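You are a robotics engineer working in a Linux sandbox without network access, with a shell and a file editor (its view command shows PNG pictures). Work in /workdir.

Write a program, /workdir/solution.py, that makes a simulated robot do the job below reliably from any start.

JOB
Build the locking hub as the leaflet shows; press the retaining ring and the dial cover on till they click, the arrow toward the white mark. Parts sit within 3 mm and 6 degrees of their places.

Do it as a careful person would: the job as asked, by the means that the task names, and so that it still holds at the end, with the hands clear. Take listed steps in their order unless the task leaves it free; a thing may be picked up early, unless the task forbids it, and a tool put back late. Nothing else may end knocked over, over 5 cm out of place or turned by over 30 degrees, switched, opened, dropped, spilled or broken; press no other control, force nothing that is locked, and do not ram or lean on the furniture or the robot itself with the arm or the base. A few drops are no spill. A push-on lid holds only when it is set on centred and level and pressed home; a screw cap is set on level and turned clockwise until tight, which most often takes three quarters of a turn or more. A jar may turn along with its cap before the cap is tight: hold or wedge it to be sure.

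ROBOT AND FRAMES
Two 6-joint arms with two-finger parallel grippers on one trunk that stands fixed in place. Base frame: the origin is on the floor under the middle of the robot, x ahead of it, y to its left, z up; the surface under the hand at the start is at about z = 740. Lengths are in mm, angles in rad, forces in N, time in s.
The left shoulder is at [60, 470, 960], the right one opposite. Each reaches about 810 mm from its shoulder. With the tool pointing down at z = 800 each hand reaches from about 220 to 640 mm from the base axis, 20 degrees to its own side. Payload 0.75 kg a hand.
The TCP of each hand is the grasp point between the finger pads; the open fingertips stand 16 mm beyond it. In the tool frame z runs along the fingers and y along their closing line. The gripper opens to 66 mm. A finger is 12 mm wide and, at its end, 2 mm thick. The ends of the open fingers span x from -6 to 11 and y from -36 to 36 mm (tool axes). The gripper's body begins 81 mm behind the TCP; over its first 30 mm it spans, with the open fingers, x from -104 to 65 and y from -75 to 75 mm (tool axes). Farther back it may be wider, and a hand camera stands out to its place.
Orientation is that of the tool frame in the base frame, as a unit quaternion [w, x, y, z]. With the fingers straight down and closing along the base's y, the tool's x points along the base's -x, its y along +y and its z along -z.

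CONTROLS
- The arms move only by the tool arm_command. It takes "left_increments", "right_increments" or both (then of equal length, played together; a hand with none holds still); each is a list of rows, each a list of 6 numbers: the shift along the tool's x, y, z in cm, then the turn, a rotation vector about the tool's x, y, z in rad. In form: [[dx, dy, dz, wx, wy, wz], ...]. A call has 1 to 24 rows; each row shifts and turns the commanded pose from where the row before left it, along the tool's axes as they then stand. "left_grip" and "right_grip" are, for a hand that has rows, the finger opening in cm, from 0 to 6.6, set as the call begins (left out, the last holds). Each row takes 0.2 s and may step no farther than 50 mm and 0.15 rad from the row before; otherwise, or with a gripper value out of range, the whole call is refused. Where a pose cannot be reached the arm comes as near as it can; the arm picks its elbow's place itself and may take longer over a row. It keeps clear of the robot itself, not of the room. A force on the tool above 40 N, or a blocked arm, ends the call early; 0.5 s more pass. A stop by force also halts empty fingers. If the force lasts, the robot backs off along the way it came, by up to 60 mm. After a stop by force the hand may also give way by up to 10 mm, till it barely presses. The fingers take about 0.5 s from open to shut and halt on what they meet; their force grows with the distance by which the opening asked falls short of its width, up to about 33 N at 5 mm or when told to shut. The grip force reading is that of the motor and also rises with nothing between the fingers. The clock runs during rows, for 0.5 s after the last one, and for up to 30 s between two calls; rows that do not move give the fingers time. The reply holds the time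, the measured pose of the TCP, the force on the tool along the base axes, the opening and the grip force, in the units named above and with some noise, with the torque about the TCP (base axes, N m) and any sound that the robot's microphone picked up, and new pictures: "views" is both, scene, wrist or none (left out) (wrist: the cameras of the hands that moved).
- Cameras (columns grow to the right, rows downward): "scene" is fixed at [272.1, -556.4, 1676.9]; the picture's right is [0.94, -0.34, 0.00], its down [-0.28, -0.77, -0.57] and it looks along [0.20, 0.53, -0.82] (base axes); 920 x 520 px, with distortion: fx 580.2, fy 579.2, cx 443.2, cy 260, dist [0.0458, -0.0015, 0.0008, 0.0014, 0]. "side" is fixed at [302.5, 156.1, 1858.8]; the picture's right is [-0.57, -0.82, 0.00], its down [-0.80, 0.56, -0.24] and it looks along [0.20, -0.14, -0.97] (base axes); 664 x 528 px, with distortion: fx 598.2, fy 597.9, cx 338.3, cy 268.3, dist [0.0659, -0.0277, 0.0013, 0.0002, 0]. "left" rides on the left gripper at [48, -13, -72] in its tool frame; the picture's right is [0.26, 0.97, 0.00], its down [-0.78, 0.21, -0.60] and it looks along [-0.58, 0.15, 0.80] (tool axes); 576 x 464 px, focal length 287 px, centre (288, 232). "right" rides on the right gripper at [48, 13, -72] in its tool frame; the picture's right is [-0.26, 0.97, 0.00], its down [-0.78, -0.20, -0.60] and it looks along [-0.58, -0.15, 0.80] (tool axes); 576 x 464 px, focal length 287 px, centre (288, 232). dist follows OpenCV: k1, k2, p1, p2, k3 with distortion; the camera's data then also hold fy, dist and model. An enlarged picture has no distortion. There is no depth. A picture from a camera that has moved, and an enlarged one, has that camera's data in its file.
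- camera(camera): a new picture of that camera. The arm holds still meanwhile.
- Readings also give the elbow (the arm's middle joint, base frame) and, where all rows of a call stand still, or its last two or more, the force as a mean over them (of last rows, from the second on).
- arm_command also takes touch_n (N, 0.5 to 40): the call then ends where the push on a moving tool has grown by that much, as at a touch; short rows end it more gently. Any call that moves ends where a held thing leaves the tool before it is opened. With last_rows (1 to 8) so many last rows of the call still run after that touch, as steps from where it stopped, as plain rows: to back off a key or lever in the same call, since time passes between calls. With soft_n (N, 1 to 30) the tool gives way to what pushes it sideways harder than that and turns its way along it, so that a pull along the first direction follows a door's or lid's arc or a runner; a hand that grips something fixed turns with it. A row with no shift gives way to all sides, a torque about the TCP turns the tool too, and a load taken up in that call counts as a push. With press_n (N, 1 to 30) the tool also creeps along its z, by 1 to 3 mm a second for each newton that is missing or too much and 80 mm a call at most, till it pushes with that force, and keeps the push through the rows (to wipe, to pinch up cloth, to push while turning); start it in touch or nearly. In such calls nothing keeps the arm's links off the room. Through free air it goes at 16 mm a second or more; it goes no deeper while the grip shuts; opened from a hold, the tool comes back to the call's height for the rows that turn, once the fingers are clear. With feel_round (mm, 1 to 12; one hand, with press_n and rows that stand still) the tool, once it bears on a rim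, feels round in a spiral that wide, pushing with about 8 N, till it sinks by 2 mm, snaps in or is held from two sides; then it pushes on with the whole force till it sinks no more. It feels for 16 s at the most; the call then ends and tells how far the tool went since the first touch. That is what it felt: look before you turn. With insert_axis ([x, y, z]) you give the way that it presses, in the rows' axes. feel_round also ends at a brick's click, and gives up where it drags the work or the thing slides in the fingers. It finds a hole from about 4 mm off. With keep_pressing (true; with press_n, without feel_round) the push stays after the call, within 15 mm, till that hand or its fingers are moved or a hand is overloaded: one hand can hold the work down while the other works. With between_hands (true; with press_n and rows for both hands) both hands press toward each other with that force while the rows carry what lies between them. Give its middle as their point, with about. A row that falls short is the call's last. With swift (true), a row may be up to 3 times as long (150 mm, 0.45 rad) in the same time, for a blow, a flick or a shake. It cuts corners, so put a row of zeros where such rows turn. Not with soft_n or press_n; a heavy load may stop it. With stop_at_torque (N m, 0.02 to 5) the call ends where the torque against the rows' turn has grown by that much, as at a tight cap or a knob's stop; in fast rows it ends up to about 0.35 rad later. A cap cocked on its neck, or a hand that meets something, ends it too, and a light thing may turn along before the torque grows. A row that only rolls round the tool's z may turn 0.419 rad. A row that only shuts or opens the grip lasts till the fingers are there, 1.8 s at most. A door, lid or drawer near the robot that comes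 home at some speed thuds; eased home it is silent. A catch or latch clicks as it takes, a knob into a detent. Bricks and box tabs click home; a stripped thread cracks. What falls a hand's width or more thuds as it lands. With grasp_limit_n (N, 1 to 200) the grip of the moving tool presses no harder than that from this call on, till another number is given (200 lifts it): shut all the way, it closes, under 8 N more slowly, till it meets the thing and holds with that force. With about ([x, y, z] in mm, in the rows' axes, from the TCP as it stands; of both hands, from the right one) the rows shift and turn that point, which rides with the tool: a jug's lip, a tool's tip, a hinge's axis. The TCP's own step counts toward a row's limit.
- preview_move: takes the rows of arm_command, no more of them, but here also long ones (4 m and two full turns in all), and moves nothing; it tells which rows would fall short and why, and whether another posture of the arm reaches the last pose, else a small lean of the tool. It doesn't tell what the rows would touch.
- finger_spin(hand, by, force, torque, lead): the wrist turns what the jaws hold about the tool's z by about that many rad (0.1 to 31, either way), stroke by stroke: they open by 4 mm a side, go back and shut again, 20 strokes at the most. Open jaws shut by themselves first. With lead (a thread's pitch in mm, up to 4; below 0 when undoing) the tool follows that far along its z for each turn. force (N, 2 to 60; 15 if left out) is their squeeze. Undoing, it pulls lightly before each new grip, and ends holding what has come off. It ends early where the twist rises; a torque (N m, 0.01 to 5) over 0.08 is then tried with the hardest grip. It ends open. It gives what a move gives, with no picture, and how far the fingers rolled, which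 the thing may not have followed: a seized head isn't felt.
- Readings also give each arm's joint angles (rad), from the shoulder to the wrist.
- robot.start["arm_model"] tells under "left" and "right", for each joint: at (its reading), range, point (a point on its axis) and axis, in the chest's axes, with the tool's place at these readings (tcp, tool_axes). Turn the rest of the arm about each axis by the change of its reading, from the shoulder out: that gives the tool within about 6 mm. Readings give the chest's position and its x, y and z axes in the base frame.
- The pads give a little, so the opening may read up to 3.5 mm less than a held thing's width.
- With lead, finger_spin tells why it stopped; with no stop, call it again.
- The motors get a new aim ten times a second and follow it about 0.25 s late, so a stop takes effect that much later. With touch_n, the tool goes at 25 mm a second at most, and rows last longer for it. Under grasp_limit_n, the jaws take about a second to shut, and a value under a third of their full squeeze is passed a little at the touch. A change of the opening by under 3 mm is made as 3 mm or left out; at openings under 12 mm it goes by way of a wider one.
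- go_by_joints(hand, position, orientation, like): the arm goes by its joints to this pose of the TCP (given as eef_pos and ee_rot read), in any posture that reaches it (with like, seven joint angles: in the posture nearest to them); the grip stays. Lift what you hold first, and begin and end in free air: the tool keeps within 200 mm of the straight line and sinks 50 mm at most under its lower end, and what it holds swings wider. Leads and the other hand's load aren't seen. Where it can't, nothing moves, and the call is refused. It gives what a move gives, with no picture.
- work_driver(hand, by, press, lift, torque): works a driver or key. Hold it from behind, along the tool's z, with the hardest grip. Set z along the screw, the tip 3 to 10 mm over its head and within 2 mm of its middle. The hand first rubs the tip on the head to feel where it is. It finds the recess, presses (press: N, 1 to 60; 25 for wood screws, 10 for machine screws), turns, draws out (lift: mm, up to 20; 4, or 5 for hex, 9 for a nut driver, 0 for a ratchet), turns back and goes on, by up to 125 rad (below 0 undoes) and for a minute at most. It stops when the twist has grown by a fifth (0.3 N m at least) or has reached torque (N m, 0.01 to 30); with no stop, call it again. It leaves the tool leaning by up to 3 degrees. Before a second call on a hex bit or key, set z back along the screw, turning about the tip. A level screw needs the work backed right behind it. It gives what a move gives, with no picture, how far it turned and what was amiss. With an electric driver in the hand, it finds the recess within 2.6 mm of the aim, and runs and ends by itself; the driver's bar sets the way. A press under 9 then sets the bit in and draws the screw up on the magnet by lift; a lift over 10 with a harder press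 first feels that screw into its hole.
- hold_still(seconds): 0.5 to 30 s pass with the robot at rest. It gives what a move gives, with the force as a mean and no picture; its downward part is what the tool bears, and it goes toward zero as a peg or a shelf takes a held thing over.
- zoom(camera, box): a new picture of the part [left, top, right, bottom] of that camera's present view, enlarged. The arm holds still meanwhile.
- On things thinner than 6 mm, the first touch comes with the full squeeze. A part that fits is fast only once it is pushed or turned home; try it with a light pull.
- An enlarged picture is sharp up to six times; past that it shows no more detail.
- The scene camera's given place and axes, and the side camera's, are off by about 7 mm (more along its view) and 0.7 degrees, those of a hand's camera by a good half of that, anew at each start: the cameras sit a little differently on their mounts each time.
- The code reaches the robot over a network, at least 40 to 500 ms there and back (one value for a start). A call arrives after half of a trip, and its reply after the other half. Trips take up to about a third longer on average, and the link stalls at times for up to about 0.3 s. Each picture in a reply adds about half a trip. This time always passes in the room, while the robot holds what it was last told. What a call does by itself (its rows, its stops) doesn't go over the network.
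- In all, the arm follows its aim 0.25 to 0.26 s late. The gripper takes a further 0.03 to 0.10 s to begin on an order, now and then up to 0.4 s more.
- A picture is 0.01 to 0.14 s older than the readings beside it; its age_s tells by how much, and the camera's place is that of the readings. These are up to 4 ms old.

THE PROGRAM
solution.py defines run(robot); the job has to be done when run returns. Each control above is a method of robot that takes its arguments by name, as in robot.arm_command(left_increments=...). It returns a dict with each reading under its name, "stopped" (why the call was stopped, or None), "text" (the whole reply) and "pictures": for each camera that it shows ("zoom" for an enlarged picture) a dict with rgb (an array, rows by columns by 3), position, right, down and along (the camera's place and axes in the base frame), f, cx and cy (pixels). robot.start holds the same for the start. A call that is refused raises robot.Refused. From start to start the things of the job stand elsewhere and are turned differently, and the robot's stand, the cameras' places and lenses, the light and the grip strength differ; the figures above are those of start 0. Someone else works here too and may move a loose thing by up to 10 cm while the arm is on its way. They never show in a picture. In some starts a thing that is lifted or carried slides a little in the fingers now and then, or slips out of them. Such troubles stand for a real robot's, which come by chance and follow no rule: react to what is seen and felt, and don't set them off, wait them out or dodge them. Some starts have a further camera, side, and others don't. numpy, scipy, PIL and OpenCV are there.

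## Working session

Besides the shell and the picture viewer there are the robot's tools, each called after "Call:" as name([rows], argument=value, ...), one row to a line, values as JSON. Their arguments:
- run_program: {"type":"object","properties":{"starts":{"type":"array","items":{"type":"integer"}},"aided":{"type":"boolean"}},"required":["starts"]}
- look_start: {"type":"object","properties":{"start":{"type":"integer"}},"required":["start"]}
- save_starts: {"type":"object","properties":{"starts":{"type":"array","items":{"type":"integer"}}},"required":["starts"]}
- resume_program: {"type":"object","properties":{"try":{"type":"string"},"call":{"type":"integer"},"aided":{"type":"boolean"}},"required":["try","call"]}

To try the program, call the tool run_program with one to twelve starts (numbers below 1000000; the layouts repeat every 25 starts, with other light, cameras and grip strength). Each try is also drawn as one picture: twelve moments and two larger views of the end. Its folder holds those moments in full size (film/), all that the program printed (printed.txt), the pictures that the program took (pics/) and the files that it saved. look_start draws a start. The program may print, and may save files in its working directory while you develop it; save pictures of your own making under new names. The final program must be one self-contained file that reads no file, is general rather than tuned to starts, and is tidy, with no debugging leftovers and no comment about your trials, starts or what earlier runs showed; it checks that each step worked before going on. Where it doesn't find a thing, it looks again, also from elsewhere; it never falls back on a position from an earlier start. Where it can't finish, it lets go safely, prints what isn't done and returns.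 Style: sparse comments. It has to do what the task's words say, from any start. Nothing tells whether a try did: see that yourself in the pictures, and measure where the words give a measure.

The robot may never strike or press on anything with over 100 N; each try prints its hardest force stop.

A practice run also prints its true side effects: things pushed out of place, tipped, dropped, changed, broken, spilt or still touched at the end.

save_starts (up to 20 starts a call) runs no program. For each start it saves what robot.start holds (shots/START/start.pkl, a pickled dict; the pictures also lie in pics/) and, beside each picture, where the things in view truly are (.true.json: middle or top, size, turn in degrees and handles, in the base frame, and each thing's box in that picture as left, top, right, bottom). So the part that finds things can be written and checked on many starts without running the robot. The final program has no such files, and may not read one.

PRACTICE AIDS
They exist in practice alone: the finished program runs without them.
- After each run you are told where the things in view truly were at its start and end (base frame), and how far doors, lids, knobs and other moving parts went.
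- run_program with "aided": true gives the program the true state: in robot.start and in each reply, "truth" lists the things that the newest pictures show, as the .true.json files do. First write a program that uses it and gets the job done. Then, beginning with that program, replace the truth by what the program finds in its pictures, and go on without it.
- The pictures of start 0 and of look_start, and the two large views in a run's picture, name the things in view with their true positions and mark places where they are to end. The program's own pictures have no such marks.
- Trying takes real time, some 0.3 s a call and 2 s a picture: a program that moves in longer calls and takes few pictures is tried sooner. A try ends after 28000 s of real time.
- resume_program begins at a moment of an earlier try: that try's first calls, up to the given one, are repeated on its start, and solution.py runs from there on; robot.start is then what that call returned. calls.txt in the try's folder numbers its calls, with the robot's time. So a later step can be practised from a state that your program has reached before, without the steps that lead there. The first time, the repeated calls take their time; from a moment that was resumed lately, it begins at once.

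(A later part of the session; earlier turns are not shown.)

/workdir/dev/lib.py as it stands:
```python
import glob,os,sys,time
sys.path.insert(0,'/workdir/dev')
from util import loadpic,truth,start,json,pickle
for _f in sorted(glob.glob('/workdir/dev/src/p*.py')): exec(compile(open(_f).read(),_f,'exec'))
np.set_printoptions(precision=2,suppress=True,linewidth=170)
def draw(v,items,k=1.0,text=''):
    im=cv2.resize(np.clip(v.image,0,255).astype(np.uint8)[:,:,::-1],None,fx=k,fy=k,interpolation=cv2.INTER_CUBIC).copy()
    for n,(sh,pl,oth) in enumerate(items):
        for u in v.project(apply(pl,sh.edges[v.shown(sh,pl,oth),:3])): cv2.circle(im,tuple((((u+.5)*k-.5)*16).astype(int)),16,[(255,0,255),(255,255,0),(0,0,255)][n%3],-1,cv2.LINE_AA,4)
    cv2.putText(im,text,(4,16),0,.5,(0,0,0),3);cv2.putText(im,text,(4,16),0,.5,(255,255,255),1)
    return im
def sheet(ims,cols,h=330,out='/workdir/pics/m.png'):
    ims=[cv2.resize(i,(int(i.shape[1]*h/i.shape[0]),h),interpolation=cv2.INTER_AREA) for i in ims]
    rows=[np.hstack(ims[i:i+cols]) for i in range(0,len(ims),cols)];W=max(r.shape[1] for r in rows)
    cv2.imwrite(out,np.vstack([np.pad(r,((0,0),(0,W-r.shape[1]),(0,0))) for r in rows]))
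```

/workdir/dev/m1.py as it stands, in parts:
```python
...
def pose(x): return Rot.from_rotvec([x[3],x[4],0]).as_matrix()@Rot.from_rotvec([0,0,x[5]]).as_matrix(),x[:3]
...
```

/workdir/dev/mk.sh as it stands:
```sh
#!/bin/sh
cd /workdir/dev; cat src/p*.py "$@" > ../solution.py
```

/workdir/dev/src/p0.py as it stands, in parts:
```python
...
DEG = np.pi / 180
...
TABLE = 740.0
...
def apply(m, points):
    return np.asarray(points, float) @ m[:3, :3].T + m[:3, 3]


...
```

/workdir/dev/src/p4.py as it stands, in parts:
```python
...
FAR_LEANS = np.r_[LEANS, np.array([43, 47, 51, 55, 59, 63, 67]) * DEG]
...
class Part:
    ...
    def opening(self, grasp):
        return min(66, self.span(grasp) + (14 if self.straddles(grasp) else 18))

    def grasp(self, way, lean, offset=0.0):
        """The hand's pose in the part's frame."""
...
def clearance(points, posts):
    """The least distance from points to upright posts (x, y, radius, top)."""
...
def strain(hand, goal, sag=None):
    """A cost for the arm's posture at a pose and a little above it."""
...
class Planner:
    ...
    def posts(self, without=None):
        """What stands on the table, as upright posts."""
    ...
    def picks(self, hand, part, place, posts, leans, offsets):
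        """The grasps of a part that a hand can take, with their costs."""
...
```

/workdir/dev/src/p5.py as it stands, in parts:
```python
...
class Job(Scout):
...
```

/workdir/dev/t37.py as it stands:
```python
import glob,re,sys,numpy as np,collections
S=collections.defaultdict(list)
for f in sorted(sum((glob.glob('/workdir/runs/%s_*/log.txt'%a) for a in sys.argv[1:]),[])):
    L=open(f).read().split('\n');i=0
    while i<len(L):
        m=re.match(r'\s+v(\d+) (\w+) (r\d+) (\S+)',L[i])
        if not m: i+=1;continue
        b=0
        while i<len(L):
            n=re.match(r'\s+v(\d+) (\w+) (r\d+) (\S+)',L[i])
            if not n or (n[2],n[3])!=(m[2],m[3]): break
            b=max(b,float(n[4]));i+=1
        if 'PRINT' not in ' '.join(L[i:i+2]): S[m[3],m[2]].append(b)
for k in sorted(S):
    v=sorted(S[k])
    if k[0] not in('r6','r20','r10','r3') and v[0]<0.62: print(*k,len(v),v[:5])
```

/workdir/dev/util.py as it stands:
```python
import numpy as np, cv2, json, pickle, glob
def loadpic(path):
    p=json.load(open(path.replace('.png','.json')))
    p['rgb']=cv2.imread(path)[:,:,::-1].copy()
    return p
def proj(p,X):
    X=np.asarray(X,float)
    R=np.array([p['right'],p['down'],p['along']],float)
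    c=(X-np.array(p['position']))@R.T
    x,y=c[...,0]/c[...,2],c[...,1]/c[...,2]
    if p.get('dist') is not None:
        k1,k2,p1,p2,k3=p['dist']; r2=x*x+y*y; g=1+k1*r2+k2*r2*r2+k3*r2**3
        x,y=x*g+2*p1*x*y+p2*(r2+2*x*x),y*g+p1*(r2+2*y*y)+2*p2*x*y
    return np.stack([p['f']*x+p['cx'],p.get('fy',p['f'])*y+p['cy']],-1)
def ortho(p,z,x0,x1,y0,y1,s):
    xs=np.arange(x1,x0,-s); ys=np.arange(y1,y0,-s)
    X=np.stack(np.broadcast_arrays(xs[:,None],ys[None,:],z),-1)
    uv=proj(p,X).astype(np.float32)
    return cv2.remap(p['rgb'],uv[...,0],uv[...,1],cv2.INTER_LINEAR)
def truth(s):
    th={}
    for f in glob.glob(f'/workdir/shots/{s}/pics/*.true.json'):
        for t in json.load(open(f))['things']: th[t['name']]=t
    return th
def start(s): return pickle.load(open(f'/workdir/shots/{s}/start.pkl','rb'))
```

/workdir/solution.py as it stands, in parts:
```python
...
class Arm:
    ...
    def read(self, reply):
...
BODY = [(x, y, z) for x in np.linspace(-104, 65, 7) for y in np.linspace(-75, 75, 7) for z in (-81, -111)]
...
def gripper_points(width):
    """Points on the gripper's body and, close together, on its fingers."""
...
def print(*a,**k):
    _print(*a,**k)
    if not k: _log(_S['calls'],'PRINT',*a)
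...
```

Call:
run_program(starts=[500,502,510,513,515,516,517,518,519,520,521,523], aided=true)

```text
start 500: the program ran to its end; ended at 716 s after 527 calls; force stops 1, the hardest at 40 N; side effects: none; picture: runs/070_start500/film.png
truly, at the start (base frame, mm): thrust washer middle [539.0, 275.0, 762.0], turned -65.0 degrees; drive gear middle [576.0, 364.0, 759.0], turned -170.0 degrees; return spring middle [374.0, -4.0, 747.0], turned -129.0 degrees; dial spring middle [412.0, -87.0, 746.0], turned -127.0 degrees; clutch ring middle [498.0, -266.0, 746.0], turned 100.0 degrees; cam cup middle [380.0, -301.0, 753.0], turned -125.0 degrees; retaining ring middle [577.0, 193.0, 762.0], turned -65.0 degrees; dial cover middle [651.0, -325.0, 766.0], turned -162.0 degrees; parts board middle [608.0, 257.0, 750.0], turned -65.0 degrees
truly, at the end (base frame, mm): thrust washer middle [560.0, -50.0, 797.0], turned -151.0 degrees; drive gear middle [560.0, -50.0, 812.0], turned 150.0 degrees; return spring middle [559.0, -49.0, 802.0], turned -144.0 degrees; clutch ring middle [560.0, -50.0, 815.0], turned 90.0 degrees; cam cup middle [559.0, -50.0, 834.0], turned -170.0 degrees; retaining ring middle [560.0, -50.0, 828.0], turned -176.0 degrees; dial cover middle [560.0, -50.0, 848.0], turned -90.0 degrees; parts board middle [608.0, 257.0, 750.0], turned -65.0 degrees
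Trying again: the drive gear has slipped.
Trying again: the drive gear is not in the fingers.

start 502: the program ran to its end; ended at 654 s after 475 calls; force stops 0; side effects: none; picture: runs/070_start502/film.png
truly, at the start (base frame, mm): thrust washer middle [485.0, 193.0, 762.0], turned -111.0 degrees; drive gear middle [638.0, 89.0, 759.0], turned -133.0 degrees; return spring middle [365.0, -49.0, 747.0], turned 149.0 degrees; dial spring middle [453.0, -337.0, 746.0], turned 101.0 degrees; clutch ring middle [590.0, -312.0, 746.0], turned -13.0 degrees; cam cup middle [355.0, -214.0, 753.0], turned 49.0 degrees; retaining ring middle [453.0, 109.0, 762.0], turned -111.0 degrees; dial cover middle [537.0, -441.0, 766.0], turned 73.0 degrees; parts board middle [521.0, 131.0, 750.0], turned -111.0 degrees
truly, at the end (base frame, mm): thrust washer middle [560.0, -150.0, 797.0], turned 169.0 degrees; drive gear middle [560.0, -150.0, 812.0], turned 150.0 degrees; return spring middle [559.0, -150.0, 802.0], turned 129.0 degrees; dial spring middle [559.0, -150.0, 843.0], turned 124.0 degrees; clutch ring middle [560.0, -150.0, 815.0], turned 30.0 degrees; cam cup middle [559.0, -150.0, 834.0], turned 57.0 degrees; retaining ring middle [560.0, -150.0, 828.0], turned -171.0 degrees; dial cover middle [560.0, -150.0, 848.0], turned -90.0 degrees; parts board middle [521.0, 131.0, 750.0], turned -111.0 degrees

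start 510: the program ran to its end; ended at 537 s after 428 calls; force stops 0; side effects: none; picture: runs/070_start510/film.png
truly, at the start (base frame, mm): thrust washer middle [445.0, 140.0, 762.0], turned -97.0 degrees; drive gear middle [689.0, 128.0, 753.0], turned -64.0 degrees; return spring middle [389.0, -208.0, 747.0], turned 129.0 degrees; dial spring middle [496.0, -294.0, 746.0], turned 77.0 degrees; clutch ring middle [563.0, -380.0, 746.0], turned 17.0 degrees; cam cup middle [342.0, -461.0, 753.0], turned -87.0 degrees; retaining ring middle [434.0, 50.0, 762.0], turned -97.0 degrees; dial cover middle [712.0, -480.0, 766.0], turned -80.0 degrees; parts board middle [494.0, 89.0, 750.0], turned -97.0 degrees
truly, at the end (base frame, mm): thrust washer middle [560.0, -150.0, 797.0], turned -176.0 degrees; drive gear middle [560.0, -150.0, 812.0], turned -90.0 degrees; return spring middle [560.0, -151.0, 802.0], turned 119.0 degrees; dial spring middle [559.0, -150.0, 843.0], turned 80.0 degrees; clutch ring middle [560.0, -150.0, 815.0], turned 29.0 degrees; cam cup middle [560.0, -150.0, 834.0], turned -114.0 degrees; retaining ring middle [560.0, -150.0, 828.0], turned -70.0 degrees; dial cover middle [560.0, -150.0, 848.0], turned -90.0 degrees

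start 513: the program ran to its end; ended at 518 s after 406 calls; force stops 0; side effects: none; picture: runs/070_start513/film.png
truly, at the start (base frame, mm): thrust washer middle [533.0, 43.0, 762.0], turned -99.0 degrees; drive gear middle [399.0, 10.0, 753.0], turned 6.0 degrees; return spring middle [315.0, -147.0, 747.0], turned -91.0 degrees; dial spring middle [702.0, -571.0, 746.0], turned -141.0 degrees; clutch ring middle [375.0, -268.0, 746.0], turned -154.0 degrees; cam cup middle [617.0, -419.0, 753.0], turned 93.0 degrees; retaining ring middle [519.0, -46.0, 762.0], turned -99.0 degrees; dial cover middle [451.0, -512.0, 766.0], turned 45.0 degrees; parts board middle [580.0, -10.0, 750.0], turned -99.0 degrees
truly, at the end (base frame, mm): thrust washer middle [561.0, -250.0, 797.0], turned -148.0 degrees; drive gear middle [560.0, -250.0, 812.0], turned -30.0 degrees; return spring middle [561.0, -251.0, 802.0], turned -123.0 degrees; dial spring middle [559.0, -249.0, 843.0], turned -98.0 degrees; clutch ring middle [561.0, -250.0, 815.0], turned -150.0 degrees; cam cup middle [560.0, -250.0, 834.0], turned 121.0 degrees; retaining ring middle [560.0, -250.0, 828.0], turned -73.0 degrees; dial cover middle [560.0, -250.0, 848.0], turned -90.0 degrees

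start 515: the program ran to its end; ended at 682 s after 491 calls; force stops 0; side effects: none; picture: runs/070_start515/film.png
truly, at the start (base frame, mm): thrust washer middle [553.0, 189.0, 762.0], turned -107.0 degrees; drive gear middle [690.0, 124.0, 763.0], turned -2.0 degrees; return spring middle [377.0, -121.0, 747.0], turned -39.0 degrees; dial spring middle [410.0, 31.0, 746.0], turned 149.0 degrees; clutch ring middle [484.0, -335.0, 746.0], turned -1.0 degrees; cam cup middle [326.0, -347.0, 753.0], turned 46.0 degrees; retaining ring middle [527.0, 103.0, 762.0], turned -107.0 degrees; dial cover middle [678.0, -481.0, 766.0], turned -3.0 degrees; parts board middle [593.0, 130.0, 750.0], turned -107.0 degrees
truly, at the end (base frame, mm): thrust washer middle [560.0, -150.0, 797.0], turned -166.0 degrees; drive gear middle [560.0, -150.0, 812.0], turned 30.0 degrees; return spring middle [559.0, -150.0, 802.0], turned -52.0 degrees; dial spring middle [560.0, -150.0, 843.0], turned 120.0 degrees; clutch ring middle [560.0, -150.0, 815.0], turned 30.0 degrees; cam cup middle [560.0, -151.0, 834.0], turned 18.0 degrees; retaining ring middle [560.0, -150.0, 828.0], turned -160.0 degrees; dial cover middle [560.0, -150.0, 848.0], turned -90.0 degrees

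start 516: the program ran to its end; ended at 826 s after 578 calls; force stops 0; side effects: none; picture: runs/070_start516/film.png
truly, at the start (base frame, mm): thrust washer middle [482.0, 269.0, 762.0], turned -85.0 degrees; drive gear middle [572.0, 75.0, 757.0], turned -128.0 degrees; return spring middle [675.0, 206.0, 753.0], turned -93.0 degrees; dial spring middle [357.0, -257.0, 746.0], turned -90.0 degrees; clutch ring middle [500.0, -296.0, 746.0], turned -99.0 degrees; cam cup middle [603.0, -258.0, 753.0], turned 148.0 degrees; retaining ring middle [490.0, 179.0, 762.0], turned -85.0 degrees; dial cover middle [640.0, -419.0, 766.0], turned -32.0 degrees; parts board middle [540.0, 229.0, 750.0], turned -85.0 degrees
truly, at the end (base frame, mm): thrust washer middle [560.0, -50.0, 797.0], turned -149.0 degrees; drive gear middle [560.0, -50.0, 812.0], turned -91.0 degrees; return spring middle [560.0, -49.0, 802.0], turned 120.0 degrees; dial spring middle [560.0, -50.0, 843.0], turned 16.0 degrees; clutch ring middle [560.0, -50.0, 815.0], turned -150.0 degrees; cam cup middle [560.0, -50.0, 834.0], turned 178.0 degrees; retaining ring middle [560.0, -50.0, 828.0], turned -144.0 degrees; dial cover middle [560.0, -50.0, 848.0], turned -90.0 degrees; parts board middle [540.0, 229.0, 750.0], turned -85.0 degrees
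Trying again: the drive gear is not in the fingers.

start 517: the program ran to its end; ended at 889 s after 572 calls; force stops 0; side effects: none; picture: runs/070_start517/film.png
truly, at the start (base frame, mm): thrust washer middle [520.0, 223.0, 762.0], turned -127.0 degrees; drive gear middle [740.0, 210.0, 753.0], turned 14.0 degrees; return spring middle [397.0, -103.0, 747.0], turned 112.0 degrees; dial spring middle [395.0, -391.0, 746.0], turned 40.0 degrees; clutch ring middle [409.0, -287.0, 746.0], turned -37.0 degrees; cam cup middle [328.0, -476.0, 753.0], turned 172.0 degrees; retaining ring middle [467.0, 151.0, 762.0], turned -127.0 degrees; dial cover middle [577.0, -414.0, 766.0], turned 136.0 degrees; parts board middle [537.0, 154.0, 750.0], turned -127.0 degrees
truly, at the end (base frame, mm): thrust washer middle [560.0, -150.0, 797.0], turned -160.0 degrees; drive gear middle [560.0, -150.0, 812.0], turned -91.0 degrees; return spring middle [560.0, -149.0, 802.0], turned 95.0 degrees; dial spring middle [562.0, -150.0, 843.0], turned 84.0 degrees; clutch ring middle [560.0, -150.0, 815.0], turned -151.0 degrees; cam cup middle [561.0, -150.0, 834.0], turned -97.0 degrees; retaining ring middle [560.0, -150.0, 828.0], turned -156.0 degrees; dial cover middle [560.0, -150.0, 848.0], turned -90.0 degrees; parts board middle [537.0, 154.0, 750.0], turned -127.0 degrees
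Trying again: the thrust washer is not in the fingers.
Trying again: the drive gear is not in the fingers.
Trying again: the clutch ring is not in the fingers.

start 518: the program ran to its end; ended at 625 s after 483 calls; force stops 0; side effects: none; picture: runs/070_start518/film.png
truly, at the start (base frame, mm): thrust washer middle [520.0, 216.0, 762.0], turned -94.0 degrees; drive gear middle [609.0, 247.0, 763.0], turned -140.0 degrees; return spring middle [398.0, -9.0, 747.0], turned 6.0 degrees; dial spring middle [686.0, -346.0, 746.0], turned 79.0 degrees; clutch ring middle [495.0, -472.0, 746.0], turned 93.0 degrees; cam cup middle [339.0, -375.0, 753.0], turned 83.0 degrees; retaining ring middle [515.0, 126.0, 762.0], turned -94.0 degrees; dial cover middle [617.0, -433.0, 766.0], turned 0.0 degrees; parts board middle [572.0, 168.0, 750.0], turned -94.0 degrees
truly, at the end (base frame, mm): thrust washer middle [560.0, -100.0, 797.0], turned -179.0 degrees; drive gear middle [560.0, -100.0, 812.0], turned 150.0 degrees; return spring middle [561.0, -100.0, 802.0], turned -8.0 degrees; dial spring middle [560.0, -100.0, 843.0], turned 87.0 degrees; clutch ring middle [560.0, -100.0, 815.0], turned 89.0 degrees; cam cup middle [559.0, -101.0, 834.0], turned 39.0 degrees; retaining ring middle [560.0, -100.0, 828.0], turned -159.0 degrees; dial cover middle [560.0, -100.0, 848.0], turned -91.0 degrees; parts board middle [572.0, 168.0, 750.0], turned -94.0 degrees

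start 519: the program ran to its end; ended at 665 s after 475 calls; force stops 0; side effects: none; picture: runs/070_start519/film.png
truly, at the start (base frame, mm): thrust washer middle [495.0, 155.0, 762.0], turned -90.0 degrees; drive gear middle [499.0, -36.0, 759.0], turned -56.0 degrees; return spring middle [544.0, 278.0, 747.0], turned -121.0 degrees; dial spring middle [444.0, -310.0, 746.0], turned -170.0 degrees; clutch ring middle [318.0, -332.0, 746.0], turned 160.0 degrees; cam cup middle [565.0, -373.0, 753.0], turned -160.0 degrees; retaining ring middle [495.0, 65.0, 762.0], turned -90.0 degrees; dial cover middle [314.0, -478.0, 766.0], turned 20.0 degrees; parts board middle [550.0, 110.0, 750.0], turned -90.0 degrees
truly, at the end (base frame, mm): thrust washer middle [560.0, -150.0, 797.0], turned -162.0 degrees; drive gear middle [560.0, -150.0, 812.0], turned -90.0 degrees; return spring middle [561.0, -149.0, 802.0], turned 166.0 degrees; dial spring middle [560.0, -150.0, 843.0], turned -167.0 degrees; clutch ring middle [560.0, -150.0, 815.0], turned 89.0 degrees; cam cup middle [560.0, -150.0, 834.0], turned -126.0 degrees; retaining ring middle [560.0, -150.0, 828.0], turned -168.0 degrees; dial cover middle [560.0, -150.0, 848.0], turned -91.0 degrees

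start 520: the program ran to its end; ended at 780 s after 587 calls; force stops 0; side effects: none; picture: runs/070_start520/film.png
truly, at the start (base frame, mm): thrust washer middle [464.0, 204.0, 762.0], turned -110.0 degrees; drive gear middle [542.0, 101.0, 763.0], turned 62.0 degrees; return spring middle [456.0, -41.0, 752.0], turned 74.0 degrees; dial spring middle [684.0, -202.0, 746.0], turned -73.0 degrees; clutch ring middle [387.0, -323.0, 746.0], turned -67.0 degrees; cam cup middle [618.0, -324.0, 753.0], turned 147.0 degrees; retaining ring middle [433.0, 119.0, 762.0], turned -110.0 degrees; dial cover middle [723.0, -517.0, 766.0], turned 132.0 degrees; parts board middle [500.0, 142.0, 750.0], turned -110.0 degrees
truly, at the end (base frame, mm): thrust washer middle [560.0, -150.0, 797.0], turned -166.0 degrees; drive gear middle [560.0, -150.0, 812.0], turned 30.0 degrees; return spring middle [560.0, -149.0, 802.0], turned 3.0 degrees; dial spring middle [559.0, -150.0, 843.0], turned 19.0 degrees; clutch ring middle [560.0, -149.0, 815.0], turned -30.0 degrees; cam cup middle [560.0, -150.0, 834.0], turned 159.0 degrees; retaining ring middle [560.0, -150.0, 828.0], turned -165.0 degrees; dial cover middle [560.0, -150.0, 848.0], turned -90.0 degrees; parts board middle [500.0, 142.0, 750.0], turned -110.0 degrees
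Trying again: the drive gear is not where it was.
Trying again: the drive gear is not in the fingers.
Trying again: the arm was stopped on its way.

start 521: the program ran to its end; ended at 610 s after 469 calls; force stops 0; side effects: none; picture: runs/070_start521/film.png
truly, at the start (base frame, mm): thrust washer middle [524.0, 119.0, 762.0], turned -87.0 degrees; drive gear middle [597.0, 255.0, 753.0], turned -153.0 degrees; return spring middle [289.0, -71.0, 747.0], turned 90.0 degrees; dial spring middle [421.0, 63.0, 746.0], turned -16.0 degrees; clutch ring middle [348.0, -253.0, 746.0], turned -82.0 degrees; cam cup middle [372.0, -360.0, 753.0], turned 6.0 degrees; retaining ring middle [529.0, 29.0, 762.0], turned -87.0 degrees; dial cover middle [706.0, -542.0, 766.0], turned -54.0 degrees; parts board middle [581.0, 77.0, 750.0], turned -87.0 degrees
truly, at the end (base frame, mm): thrust washer middle [560.0, -150.0, 797.0], turned -157.0 degrees; drive gear middle [560.0, -150.0, 812.0], turned 150.0 degrees; return spring middle [559.0, -151.0, 802.0], turned 60.0 degrees; dial spring middle [558.0, -150.0, 843.0], turned -31.0 degrees; clutch ring middle [560.0, -150.0, 815.0], turned -150.0 degrees; cam cup middle [559.0, -150.0, 834.0], turned 64.0 degrees; retaining ring middle [560.0, -150.0, 828.0], turned -153.0 degrees; dial cover middle [560.0, -150.0, 848.0], turned -90.0 degrees
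Trying again: the thrust washer is not where it was.

start 523: the program ran to its end; ended at 611 s after 488 calls; force stops 0; side effects: none; picture: runs/070_start523/film.png
truly, at the start (base frame, mm): thrust washer middle [463.0, 167.0, 762.0], turned -86.0 degrees; drive gear middle [699.0, 116.0, 753.0], turned -115.0 degrees; return spring middle [378.0, -42.0, 747.0], turned 2.0 degrees; dial spring middle [673.0, -346.0, 746.0], turned -165.0 degrees; clutch ring middle [368.0, -161.0, 746.0], turned -111.0 degrees; cam cup middle [430.0, -443.0, 753.0], turned 52.0 degrees; retaining ring middle [469.0, 77.0, 762.0], turned -86.0 degrees; dial cover middle [619.0, -477.0, 766.0], turned 40.0 degrees; parts board middle [521.0, 125.0, 750.0], turned -86.0 degrees
truly, at the end (base frame, mm): thrust washer middle [560.0, -150.0, 797.0], turned -165.0 degrees; drive gear middle [560.0, -150.0, 812.0], turned -90.0 degrees; return spring middle [559.0, -149.0, 802.0], turned -12.0 degrees; dial spring middle [559.0, -150.0, 843.0], turned -149.0 degrees; clutch ring middle [560.0, -150.0, 815.0], turned -150.0 degrees; cam cup middle [560.0, -150.0, 834.0], turned 94.0 degrees; retaining ring middle [560.0, -150.0, 828.0], turned -165.0 degrees; dial cover middle [560.0, -150.0, 848.0], turned -90.0 degrees
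```

```bash
cd /workdir/dev; rm -rf src_bak_d; cp -r src src_bak_d; grep "T parts board" ../runs/070*/log.txt | cut -c9-; grep -B4 -A3 "stopped in" ../runs/070_start500/log.txt ../runs/070_start520/log.txt | cut -c22-220; grep "T dial spring" ../runs/070_start500/log.txt | tail -1;  python t37.py '070' '069'
```

```text
070_start510/log.txt:      T parts board [494.0, 88.0, 750.0] -97.0 0
070_start513/log.txt:      T parts board [580.0, -11.0, 750.0] -99.0 0
070_start515/log.txt:      T parts board [593.0, 131.0, 750.0] -107.0 0
070_start523/log.txt:      T parts board [521.0, 126.0, 750.0] -86.0 0
log.txt-   v49 GEAR r10 0.00 [378.8 123.9 789.1] d [0. 0. 0.] tilt [-12.  -18.4] yaw 12.6 0.1s
log.txt-   v50 GEAR r10 0.19 [371.4 115.  791.7] d [ -9.1 -11.7  -0.7] tilt [18.5 23.2] yaw -3.6 0.1s
log.txt-137 PRINT Trying again: the drive gear has slipped.
log.txt-137 recover
log.txt:  138 !! stopped in row 1 (right hand): the held thing left the tool; the commanded pose is now the measured one
log.txt-  139 grip (1) 55 -> 54.8
log.txt-139 PRINT Trying again: the drive gear is not in the fingers.
log.txt-139 recover

log.txt-  285 descend False -0.5,1.5,29 1.2,0.8,29 1.5,0.1,28 0.3,-0.7,24 -0.1,-1.1,22 -0.8,-1.5,16 1.2,0.3,16 0.8,-0.1,13 0.7,0.0,10 -0.4,-0.9,7 -0.3,-0.8,7 0.8,1.5,7(F6) 1.1,1.7,7(F9)
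log.txt-      T retaining ring [560.0, -50.0, 829.0] -176.0 1
log.txt-  286 press (1) 10 F [-2.25 -1.21  9.07] at [559.3 -45.3 850.2] None
log.txt-  287 !! heard: snap
log.txt:  287 !! stopped in row 4 (right hand): the force on the tool passed its limit at 40 N (the readings are from after the stop); the commanded pose is now the measured one
log.txt-      T retaining ring [560.0, -50.0, 828.0] -176.0 0
log.txt:  287 press (1) 15 F [ 3.32  2.85 18.43] at [559.2 -45.9 849. ] stopped in row 4 (right hand): the force on the tool passed its limit at 40 N (the readings are from after the stop); the comma
log.txt-  290 grip (1) 66 -> 65.7
log.txt-   v88 STUDDED_HUB r12 0.81 [559.2 -46.6 827.2] d [ 0.7 -0.2 -0.6] tilt [-0.1 -0. ] yaw -179.6 0.2s
log.txt-   v89 RING r8 0.86 [559.5 -46.4 829.1] d [ 0.4  0.2 -0.1] tilt [-0.7 -0.6] yaw -179.6 0.0s

log.txt-   v41 GEAR r7 0.79 [533.7 151.8 774.5] d [-0.  -0.2  0.3] tilt [ 0.1 -0.2] yaw 0.2 0.1s
log.txt-  116 descend True 0.8,0.9,17 -0.5,0.4,13 -0.1,0.3,10 0.8,-0.4,8 1.8,-0.9,7 -0.3,0.2,1 -1.2,1.0,-2
log.txt-   v42 GEAR r4 0.77 [533.7 151.8 774.2] d [-0.   0.  -0.3] tilt [0.1 0. ] yaw 0.2 0.1s
log.txt-  118 grip (1) 0 -> 50.3
log.txt:  119 !! stopped in row 4 (left hand): the held thing left the tool; the commanded pose is now the measured one
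log.txt-      T drive gear [532.0, 153.0, 763.0] 61.0 0
log.txt-  120 grip (1) 55 -> 55.0
log.txt-120 PRINT Trying again: the drive gear is not in the fingers.

log.txt-  520 grip (1) 0 -> 53.4
log.txt-      T dial cover [721.0, -517.0, 787.0] 132.0 1
log.txt-   v162 COVER r4 0.82 [ 721.5 -518.6  792.6] d [ 0.6  1.1 -0.3] tilt [-0.3 -0. ] yaw 40.0 0.1s
log.txt-522 insert dial cover
log.txt:  523 !! stopped in row 7 (right hand): the arm was blocked; the commanded pose is now the measured one
log.txt-      T dial cover [710.0, -518.0, 822.0] 131.0 5
log.txt-523 PRINT Trying again: the arm was stopped on its way.
log.txt-523 recover
      T dial spring [559.0, -50.0, 843.0] -111.0 0
r12 COVERED_HUB 97 [0, 0, 0, 0, 0]
r2 DIAL 28 [0.57, 0.6, 0.6, 0.61, 0.64]
r4 COVER 130 [0.61, 0.61, 0.64, 0.65, 0.65]
r4 CUP 120 [0.59, 0.59, 0.6, 0.6, 0.61]
r4 DIAL_SPRING 155 [0.56, 0.58, 0.59, 0.59, 0.6]
r4 GEAR 148 [0, 0.59, 0.61, 0.65, 0.65]
```

```bash
cd /workdir/dev; ./mk.sh; cd ..; grep -n "open(\|pickle\|truth\|_log\|#" solution.py; awk 'length>120' solution.py; md5sum solution.py; python - <<'E'
import ast,re
s=open('/workdir/solution.py').read();t=ast.parse(s)
names=[n.name for n in ast.walk(t) if isinstance(n,(ast.FunctionDef,ast.ClassDef))]+[x.id for n in t.body if isinstance(n,ast.Assign) for x in n.targets if isinstance(x,ast.Name)]
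print('unused',[n for n in names if len(re.findall(r'\b'+n+r'\b',s))<2],len(s.split('\n')))
E
```

```text
123:            longest = 48 if aim[2] > 0.62 and aim[4] > 0.5 else 12  # with a straight joint, speed reads as force
227:# Colours beside that of the table: log(red / green) and log(blue / green), and how much these vary.
719:        # A grasp is centred or straddles the wall; the clutch ring is too wide for the first kind.
1175:                # The cover will hide the hub, so that is measured first in the same posture.
80845a05eb950b9daa11df2706595e63  solution.py
unused [] 1401
```

Call:
run_program(starts=[1034,1035,1036,1037,1038,1039,1040,1041,1042,1043,1044,1045])

```text
start 1034: the program ran to its end; ended at 603 s after 501 calls; force stops 0; side effects: none; picture: runs/071_start1034/film.png
truly, at the start (base frame, mm): thrust washer middle [438.0, 170.0, 762.0], turned -76.0 degrees; drive gear middle [579.0, -28.0, 758.0], turned 123.0 degrees; return spring middle [388.0, -114.0, 747.0], turned 100.0 degrees; dial spring middle [407.0, -199.0, 746.0], turned -136.0 degrees; clutch ring middle [548.0, -384.0, 746.0], turned 79.0 degrees; cam cup middle [410.0, -404.0, 753.0], turned -91.0 degrees; retaining ring middle [460.0, 83.0, 762.0], turned -76.0 degrees; dial cover middle [538.0, -538.0, 766.0], turned 111.0 degrees; parts board middle [502.0, 140.0, 750.0], turned -76.0 degrees
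truly, at the end (base frame, mm): thrust washer middle [560.0, -150.0, 797.0], turned -161.0 degrees; drive gear middle [560.0, -150.0, 812.0], turned 30.0 degrees; return spring middle [558.0, -150.0, 802.0], turned 86.0 degrees; dial spring middle [560.0, -151.0, 843.0], turned -149.0 degrees; clutch ring middle [560.0, -150.0, 815.0], turned 89.0 degrees; cam cup middle [560.0, -150.0, 834.0], turned -90.0 degrees; retaining ring middle [560.0, -150.0, 828.0], turned -152.0 degrees; dial cover middle [560.0, -150.0, 848.0], turned -90.0 degrees; parts board middle [502.0, 140.0, 750.0], turned -76.0 degrees
Trying again: the thrust washer is not where it was.

start 1035: the program ran to its end; ended at 744 s after 443 calls; force stops 0; side effects: none; picture: runs/071_start1035/film.png
truly, at the start (base frame, mm): thrust washer middle [445.0, 140.0, 762.0], turned -97.0 degrees; drive gear middle [689.0, 128.0, 753.0], turned -64.0 degrees; return spring middle [389.0, -208.0, 747.0], turned 129.0 degrees; dial spring middle [496.0, -294.0, 746.0], turned 77.0 degrees; clutch ring middle [563.0, -380.0, 746.0], turned 17.0 degrees; cam cup middle [342.0, -462.0, 753.0], turned -87.0 degrees; retaining ring middle [434.0, 50.0, 762.0], turned -97.0 degrees; dial cover middle [712.0, -480.0, 766.0], turned -80.0 degrees; parts board middle [494.0, 88.0, 750.0], turned -97.0 degrees
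truly, at the end (base frame, mm): thrust washer middle [561.0, -150.0, 797.0], turned 180.0 degrees; drive gear middle [560.0, -150.0, 812.0], turned -30.0 degrees; return spring middle [559.0, -150.0, 802.0], turned 118.0 degrees; dial spring middle [560.0, -150.0, 843.0], turned 80.0 degrees; clutch ring middle [560.0, -150.0, 815.0], turned 30.0 degrees; cam cup middle [560.0, -150.0, 834.0], turned -115.0 degrees; retaining ring middle [560.0, -150.0, 828.0], turned -67.0 degrees; dial cover middle [560.0, -150.0, 848.0], turned -91.0 degrees

start 1036: the program ran to its end; ended at 482 s after 387 calls; force stops 0; side effects: none; picture: runs/071_start1036/film.png
truly, at the start (base frame, mm): thrust washer middle [485.0, 182.0, 762.0], turned -93.0 degrees; drive gear middle [341.0, -167.0, 753.0], turned -140.0 degrees; return spring middle [522.0, -12.0, 747.0], turned 73.0 degrees; dial spring middle [710.0, -210.0, 746.0], turned -123.0 degrees; clutch ring middle [490.0, -328.0, 746.0], turned 78.0 degrees; cam cup middle [533.0, -430.0, 753.0], turned -82.0 degrees; retaining ring middle [480.0, 92.0, 762.0], turned -93.0 degrees; dial cover middle [680.0, -347.0, 766.0], turned 169.0 degrees; parts board middle [538.0, 134.0, 750.0], turned -93.0 degrees
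truly, at the end (base frame, mm): thrust washer middle [560.0, -150.0, 797.0], turned -163.0 degrees; drive gear middle [560.0, -150.0, 812.0], turned -150.0 degrees; return spring middle [559.0, -150.0, 802.0], turned 59.0 degrees; dial spring middle [694.0, -135.0, 746.0], turned -123.0 degrees; clutch ring middle [560.0, -151.0, 815.0], turned 90.0 degrees; cam cup middle [560.0, -150.0, 834.0], turned -52.0 degrees; retaining ring middle [560.0, -150.0, 828.0], turned -173.0 degrees; dial cover middle [680.0, -347.0, 766.0], turned 169.0 degrees; parts board middle [538.0, 135.0, 750.0], turned -93.0 degrees
Trying again: the dial spring is not where it was.
Stopped: the dial spring is out of reach. Not fitted: dial spring, dial cover

start 1037: the program ran to its end; ended at 712 s after 480 calls; force stops 0; side effects: none; picture: runs/071_start1037/film.png
truly, at the start (base frame, mm): thrust washer middle [539.0, 210.0, 762.0], turned -107.0 degrees; drive gear middle [647.0, 106.0, 763.0], turned 57.0 degrees; return spring middle [432.0, 93.0, 752.0], turned 73.0 degrees; dial spring middle [420.0, -531.0, 746.0], turned 83.0 degrees; clutch ring middle [347.0, -291.0, 746.0], turned 97.0 degrees; cam cup middle [362.0, -409.0, 753.0], turned 45.0 degrees; retaining ring middle [512.0, 124.0, 762.0], turned -107.0 degrees; dial cover middle [546.0, -400.0, 766.0], turned -42.0 degrees
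truly, at the end (base frame, mm): thrust washer middle [560.0, -150.0, 797.0], turned -163.0 degrees; drive gear middle [560.0, -150.0, 812.0], turned 30.0 degrees; return spring middle [559.0, -151.0, 802.0], turned 42.0 degrees; dial spring middle [559.0, -151.0, 843.0], turned 128.0 degrees; clutch ring middle [560.0, -150.0, 815.0], turned 90.0 degrees; cam cup middle [560.0, -150.0, 834.0], turned 103.0 degrees; retaining ring middle [560.0, -150.0, 828.0], turned -155.0 degrees; dial cover middle [560.0, -150.0, 848.0], turned -90.0 degrees
Trying again: the drive gear is not where it was.

start 1038: the program ran to its end; ended at 501 s after 407 calls; force stops 0; side effects: none; picture: runs/071_start1038/film.png
truly, at the start (base frame, mm): thrust washer middle [533.0, 44.0, 762.0], turned -99.0 degrees; drive gear middle [399.0, 10.0, 753.0], turned 6.0 degrees; return spring middle [315.0, -147.0, 747.0], turned -91.0 degrees; dial spring middle [703.0, -571.0, 746.0], turned -141.0 degrees; clutch ring middle [375.0, -268.0, 746.0], turned -154.0 degrees; cam cup middle [617.0, -419.0, 753.0], turned 93.0 degrees; retaining ring middle [519.0, -45.0, 762.0], turned -99.0 degrees; dial cover middle [452.0, -511.0, 766.0], turned 45.0 degrees; parts board middle [580.0, -9.0, 750.0], turned -99.0 degrees
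truly, at the end (base frame, mm): thrust washer middle [560.0, -250.0, 797.0], turned -160.0 degrees; drive gear middle [560.0, -250.0, 812.0], turned -30.0 degrees; return spring middle [559.0, -250.0, 802.0], turned -123.0 degrees; dial spring middle [558.0, -250.0, 843.0], turned -98.0 degrees; cam cup middle [559.0, -250.0, 834.0], turned 122.0 degrees; retaining ring middle [560.0, -250.0, 828.0], turned -71.0 degrees; dial cover middle [560.0, -250.0, 848.0], turned -90.0 degrees

start 1039: the program ran to its end; ended at 131 s after 90 calls; force stops 0; side effects: none; picture: runs/071_start1039/film.png
truly, at the start (base frame, mm): thrust washer middle [445.0, 179.0, 762.0], turned -92.0 degrees; drive gear middle [680.0, -102.0, 758.0], turned 169.0 degrees; return spring middle [536.0, 187.0, 757.0], turned 99.0 degrees; dial spring middle [688.0, -288.0, 746.0], turned -147.0 degrees; clutch ring middle [512.0, -378.0, 746.0], turned 142.0 degrees; cam cup middle [255.0, -245.0, 753.0], turned -22.0 degrees; retaining ring middle [441.0, 89.0, 762.0], turned -92.0 degrees; dial cover middle [698.0, -522.0, 766.0], turned 170.0 degrees; parts board middle [498.0, 132.0, 750.0], turned -92.0 degrees
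truly, at the end (base frame, mm): thrust washer middle [561.0, -150.0, 797.0], turned -166.0 degrees; drive gear middle [680.0, -102.0, 758.0], turned 169.0 degrees; return spring middle [536.0, 187.0, 757.0], turned 99.0 degrees; dial spring middle [688.0, -288.0, 746.0], turned -147.0 degrees; clutch ring middle [512.0, -378.0, 746.0], turned 142.0 degrees; cam cup middle [255.0, -245.0, 753.0], turned -22.0 degrees; retaining ring middle [441.0, 89.0, 762.0], turned -92.0 degrees; dial cover middle [698.0, -522.0, 766.0], turned 170.0 degrees; parts board middle [498.0, 132.0, 750.0], turned -92.0 degrees
Stopped: the drive gear is out of reach. Not fitted: drive gear, retaining ring, return spring, clutch ring, cam cup, dial spring, dial cover

start 1040: the program ran to its end; ended at 727 s after 523 calls; force stops 0; side effects: none; picture: runs/071_start1040/film.png
truly, at the start (base frame, mm): thrust washer middle [553.0, 189.0, 762.0], turned -107.0 degrees; drive gear middle [690.0, 124.0, 763.0], turned -2.0 degrees; return spring middle [377.0, -121.0, 747.0], turned -39.0 degrees; dial spring middle [410.0, 31.0, 746.0], turned 149.0 degrees; clutch ring middle [484.0, -335.0, 746.0], turned -1.0 degrees; cam cup middle [326.0, -347.0, 753.0], turned 46.0 degrees; retaining ring middle [527.0, 103.0, 762.0], turned -107.0 degrees; dial cover middle [678.0, -481.0, 766.0], turned -3.0 degrees; parts board middle [593.0, 130.0, 750.0], turned -107.0 degrees
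truly, at the end (base frame, mm): thrust washer middle [560.0, -150.0, 797.0], turned -174.0 degrees; drive gear middle [560.0, -150.0, 812.0], turned 30.0 degrees; return spring middle [560.0, -151.0, 802.0], turned -53.0 degrees; dial spring middle [561.0, -149.0, 843.0], turned 119.0 degrees; clutch ring middle [560.0, -149.0, 815.0], turned 30.0 degrees; cam cup middle [561.0, -149.0, 834.0], turned 3.0 degrees; retaining ring middle [560.0, -150.0, 828.0], turned -164.0 degrees; dial cover middle [560.0, -150.0, 848.0], turned -90.0 degrees

start 1041: the program ran to its end; ended at 860 s after 529 calls; force stops 1, the hardest at 40 N; side effects: none; picture: runs/071_start1041/film.png
truly, at the start (base frame, mm): thrust washer middle [482.0, 269.0, 762.0], turned -85.0 degrees; drive gear middle [572.0, 75.0, 757.0], turned -128.0 degrees; return spring middle [675.0, 206.0, 753.0], turned -93.0 degrees; dial spring middle [357.0, -257.0, 746.0], turned -90.0 degrees; clutch ring middle [500.0, -296.0, 746.0], turned -99.0 degrees; cam cup middle [603.0, -258.0, 753.0], turned 148.0 degrees; retaining ring middle [490.0, 179.0, 762.0], turned -85.0 degrees; dial cover middle [640.0, -419.0, 766.0], turned -32.0 degrees; parts board middle [540.0, 229.0, 750.0], turned -85.0 degrees
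truly, at the end (base frame, mm): thrust washer middle [560.0, -50.0, 797.0], turned -148.0 degrees; drive gear middle [560.0, -50.0, 812.0], turned -150.0 degrees; return spring middle [559.0, -49.0, 802.0], turned 118.0 degrees; dial spring middle [558.0, -51.0, 843.0], turned 13.0 degrees; clutch ring middle [560.0, -50.0, 815.0], turned -150.0 degrees; cam cup middle [559.0, -51.0, 834.0], turned 163.0 degrees; retaining ring middle [560.0, -50.0, 828.0], turned -119.0 degrees; dial cover middle [560.0, -50.0, 848.0], turned -90.0 degrees; parts board middle [540.0, 229.0, 750.0], turned -85.0 degrees
Trying again: the retaining ring is not in the fingers.
Trying again: the retaining ring is not where it was.
Trying again: the clutch ring is not in the fingers.

start 1042: the program ran to its end; ended at 613 s after 474 calls; force stops 0; side effects: none; picture: runs/071_start1042/film.png
truly, at the start (base frame, mm): thrust washer middle [520.0, 223.0, 762.0], turned -127.0 degrees; drive gear middle [740.0, 210.0, 753.0], turned 14.0 degrees; return spring middle [397.0, -103.0, 747.0], turned 112.0 degrees; dial spring middle [395.0, -391.0, 746.0], turned 40.0 degrees; clutch ring middle [409.0, -287.0, 746.0], turned -37.0 degrees; cam cup middle [328.0, -476.0, 753.0], turned 172.0 degrees; retaining ring middle [467.0, 151.0, 762.0], turned -127.0 degrees; dial cover middle [577.0, -414.0, 766.0], turned 136.0 degrees; parts board middle [537.0, 154.0, 750.0], turned -127.0 degrees
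truly, at the end (base frame, mm): thrust washer middle [560.0, -150.0, 797.0], turned -166.0 degrees; drive gear middle [560.0, -150.0, 812.0], turned -30.0 degrees; return spring middle [561.0, -151.0, 802.0], turned 94.0 degrees; dial spring middle [558.0, -150.0, 843.0], turned 82.0 degrees; clutch ring middle [559.0, -150.0, 815.0], turned -30.0 degrees; cam cup middle [559.0, -150.0, 834.0], turned -103.0 degrees; retaining ring middle [560.0, -150.0, 828.0], turned -168.0 degrees; dial cover middle [560.0, -150.0, 848.0], turned -90.0 degrees; parts board middle [538.0, 154.0, 750.0], turned -127.0 degrees
Trying again: the drive gear is not where it was.

start 1043: the program ran to its end; ended at 712 s after 478 calls; force stops 0; side effects: none; picture: runs/071_start1043/film.png
truly, at the start (base frame, mm): thrust washer middle [520.0, 216.0, 762.0], turned -94.0 degrees; drive gear middle [609.0, 247.0, 763.0], turned -140.0 degrees; return spring middle [398.0, -9.0, 747.0], turned 6.0 degrees; dial spring middle [686.0, -346.0, 746.0], turned 79.0 degrees; clutch ring middle [495.0, -472.0, 746.0], turned 93.0 degrees; cam cup middle [339.0, -375.0, 753.0], turned 83.0 degrees; retaining ring middle [515.0, 126.0, 762.0], turned -94.0 degrees; dial cover middle [617.0, -433.0, 766.0], turned 0.0 degrees; parts board middle [572.0, 168.0, 750.0], turned -94.0 degrees
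truly, at the end (base frame, mm): thrust washer middle [560.0, -100.0, 797.0], turned -160.0 degrees; drive gear middle [560.0, -100.0, 812.0], turned 150.0 degrees; return spring middle [562.0, -101.0, 802.0], turned -23.0 degrees; dial spring middle [559.0, -101.0, 843.0], turned 110.0 degrees; clutch ring middle [560.0, -100.0, 815.0], turned 90.0 degrees; cam cup middle [560.0, -101.0, 834.0], turned 55.0 degrees; retaining ring middle [560.0, -100.0, 828.0], turned -156.0 degrees; dial cover middle [560.0, -100.0, 848.0], turned -90.0 degrees; parts board middle [572.0, 168.0, 750.0], turned -94.0 degrees

start 1044: the program ran to its end; ended at 675 s after 488 calls; force stops 0; side effects: none; picture: runs/071_start1044/film.png
truly, at the start (base frame, mm): thrust washer middle [495.0, 155.0, 762.0], turned -90.0 degrees; drive gear middle [499.0, -36.0, 759.0], turned -56.0 degrees; return spring middle [544.0, 278.0, 747.0], turned -121.0 degrees; dial spring middle [444.0, -310.0, 746.0], turned -170.0 degrees; clutch ring middle [318.0, -332.0, 746.0], turned 160.0 degrees; cam cup middle [565.0, -373.0, 753.0], turned -160.0 degrees; retaining ring middle [495.0, 65.0, 762.0], turned -90.0 degrees; dial cover middle [314.0, -478.0, 766.0], turned 20.0 degrees; parts board middle [550.0, 110.0, 750.0], turned -90.0 degrees
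truly, at the end (base frame, mm): thrust washer middle [560.0, -150.0, 797.0], turned -171.0 degrees; drive gear middle [560.0, -150.0, 812.0], turned -90.0 degrees; return spring middle [561.0, -151.0, 802.0], turned 166.0 degrees; clutch ring middle [560.0, -150.0, 815.0], turned 90.0 degrees; cam cup middle [559.0, -150.0, 834.0], turned -141.0 degrees; retaining ring middle [560.0, -150.0, 828.0], turned -170.0 degrees; dial cover middle [560.0, -150.0, 848.0], turned -90.0 degrees
Trying again: the dial cover is not in the fingers.

start 1045: the program ran to its end; ended at 820 s after 503 calls; force stops 0; side effects: none; picture: runs/071_start1045/film.png
truly, at the start (base frame, mm): thrust washer middle [464.0, 204.0, 762.0], turned -110.0 degrees; drive gear middle [542.0, 101.0, 763.0], turned 62.0 degrees; return spring middle [456.0, -41.0, 752.0], turned 74.0 degrees; dial spring middle [684.0, -202.0, 746.0], turned -73.0 degrees; clutch ring middle [387.0, -323.0, 746.0], turned -67.0 degrees; cam cup middle [618.0, -324.0, 753.0], turned 147.0 degrees; retaining ring middle [433.0, 119.0, 762.0], turned -110.0 degrees; dial cover middle [723.0, -517.0, 766.0], turned 132.0 degrees; parts board middle [500.0, 142.0, 750.0], turned -110.0 degrees
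truly, at the end (base frame, mm): thrust washer middle [561.0, -150.0, 797.0], turned -164.0 degrees; drive gear middle [560.0, -150.0, 812.0], turned 30.0 degrees; return spring middle [560.0, -151.0, 802.0], turned -4.0 degrees; dial spring middle [559.0, -150.0, 843.0], turned 8.0 degrees; clutch ring middle [559.0, -150.0, 815.0], turned -90.0 degrees; cam cup middle [559.0, -151.0, 834.0], turned 160.0 degrees; retaining ring middle [560.0, -150.0, 828.0], turned -176.0 degrees; dial cover middle [560.0, -150.0, 848.0], turned -90.0 degrees; parts board middle [500.0, 142.0, 750.0], turned -110.0 degrees
```

```bash
cd /workdir/dev; cat > t38.py <<'E'
from lib import *
class R: start=start(11)
J=Job(R);J.hub=pose((560,-150,826),(0,0,np.pi))
p=J.parts[6];p.place=pose((694,-135,752));h=J.right;posts=J.posts(p)
out=[]
for off in p.offsets:
  for lean in np.arange(25,70,2)*DEG:
    for way in np.arange(0,360,5)*DEG:
        g=p.grasp(way,lean,off);s=strain(h,p.place@g)
        if s<100:
            P=apply(p.place@g,gripper_points(p.opening(g)))
            out.append((clearance(P[len(BODY)-3:],posts),clearance(P[:len(BODY)-3],posts),P[:len(BODY),2].min()-TABLE,s,lean/DEG,way/DEG,off))
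out=np.array(out);print('cam+fingers, box, table, strain, lean, way, off')
print(out[np.argsort(-np.minimum(out[:,0],out[:,2]))[:4]]);print(out[np.argsort(-out[:,:3].min(1))[:4]])
for y in range(20,-260,-20):
    row=''
    for x in range(660,780,20):
        p.place=pose((x,y,752));c=[k[0][0] for k in (J.picks(hh,p,p.place,posts,FAR_LEANS[8:],p.offsets) for hh in J.hands.values()) if k]
        row+='%4.0f'%min(c) if c else '   X'
    print('%5d'%y,row)
E
python t38.py; grep -l "slim\|SLIM" *.py
```

```text
cam+fingers, box, table, strain, lean, way, off
[[  2.4  -37.53  36.46  26.04  41.    35.   -14.  ]
 [  2.34 -31.5   36.46  20.38  41.    30.   -14.  ]
 [  2.3  -35.46  33.3   28.56  43.    40.   -14.  ]
 [  1.95 -38.35  33.3   20.54  43.    35.   -14.  ]]
[[ -2.7  -24.07  39.58  24.12  39.    20.   -14.  ]
 [ -5.3  -25.48  36.46  19.77  41.    15.   -14.  ]
 [ -5.2  -25.48  36.46  24.65  41.    10.   -14.  ]
 [ -3.37 -25.48  36.46  17.75  41.    20.   -14.  ]]
   20    X   X   X   X   X   X
    0    X   X   X   X   X   X
  -20    X   X   X   X   X   X
  -40    X   X   X   X   X   X
  -60    X   X   X   X   X   X
  -80    X   X   X   X   X   X
 -100    X   X   X   X   X   X
 -120    X   X   X   X   X   X
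 -140    X   X   X   X   X   X
 -160   87   X  71   X   X   X
 -180   52  55  41  65   X   X
 -200   47  23  24  30  75   X
 -220   41  20  12  12  42   X
 -240   32  18   3  10  23  59
```

```bash
cd /workdir && md5sum solution.py && wc -l solution.py && cat dev/cfg.json && ls runs | tail -15
```

```text
80845a05eb950b9daa11df2706595e63  solution.py
1400 solution.py
{}
070_start520
070_start521
070_start523
071_start1034
071_start1035
071_start1036
071_start1037
071_start1038
071_start1039
071_start1040
071_start1041
071_start1042
071_start1043
071_start1044
071_start1045
```

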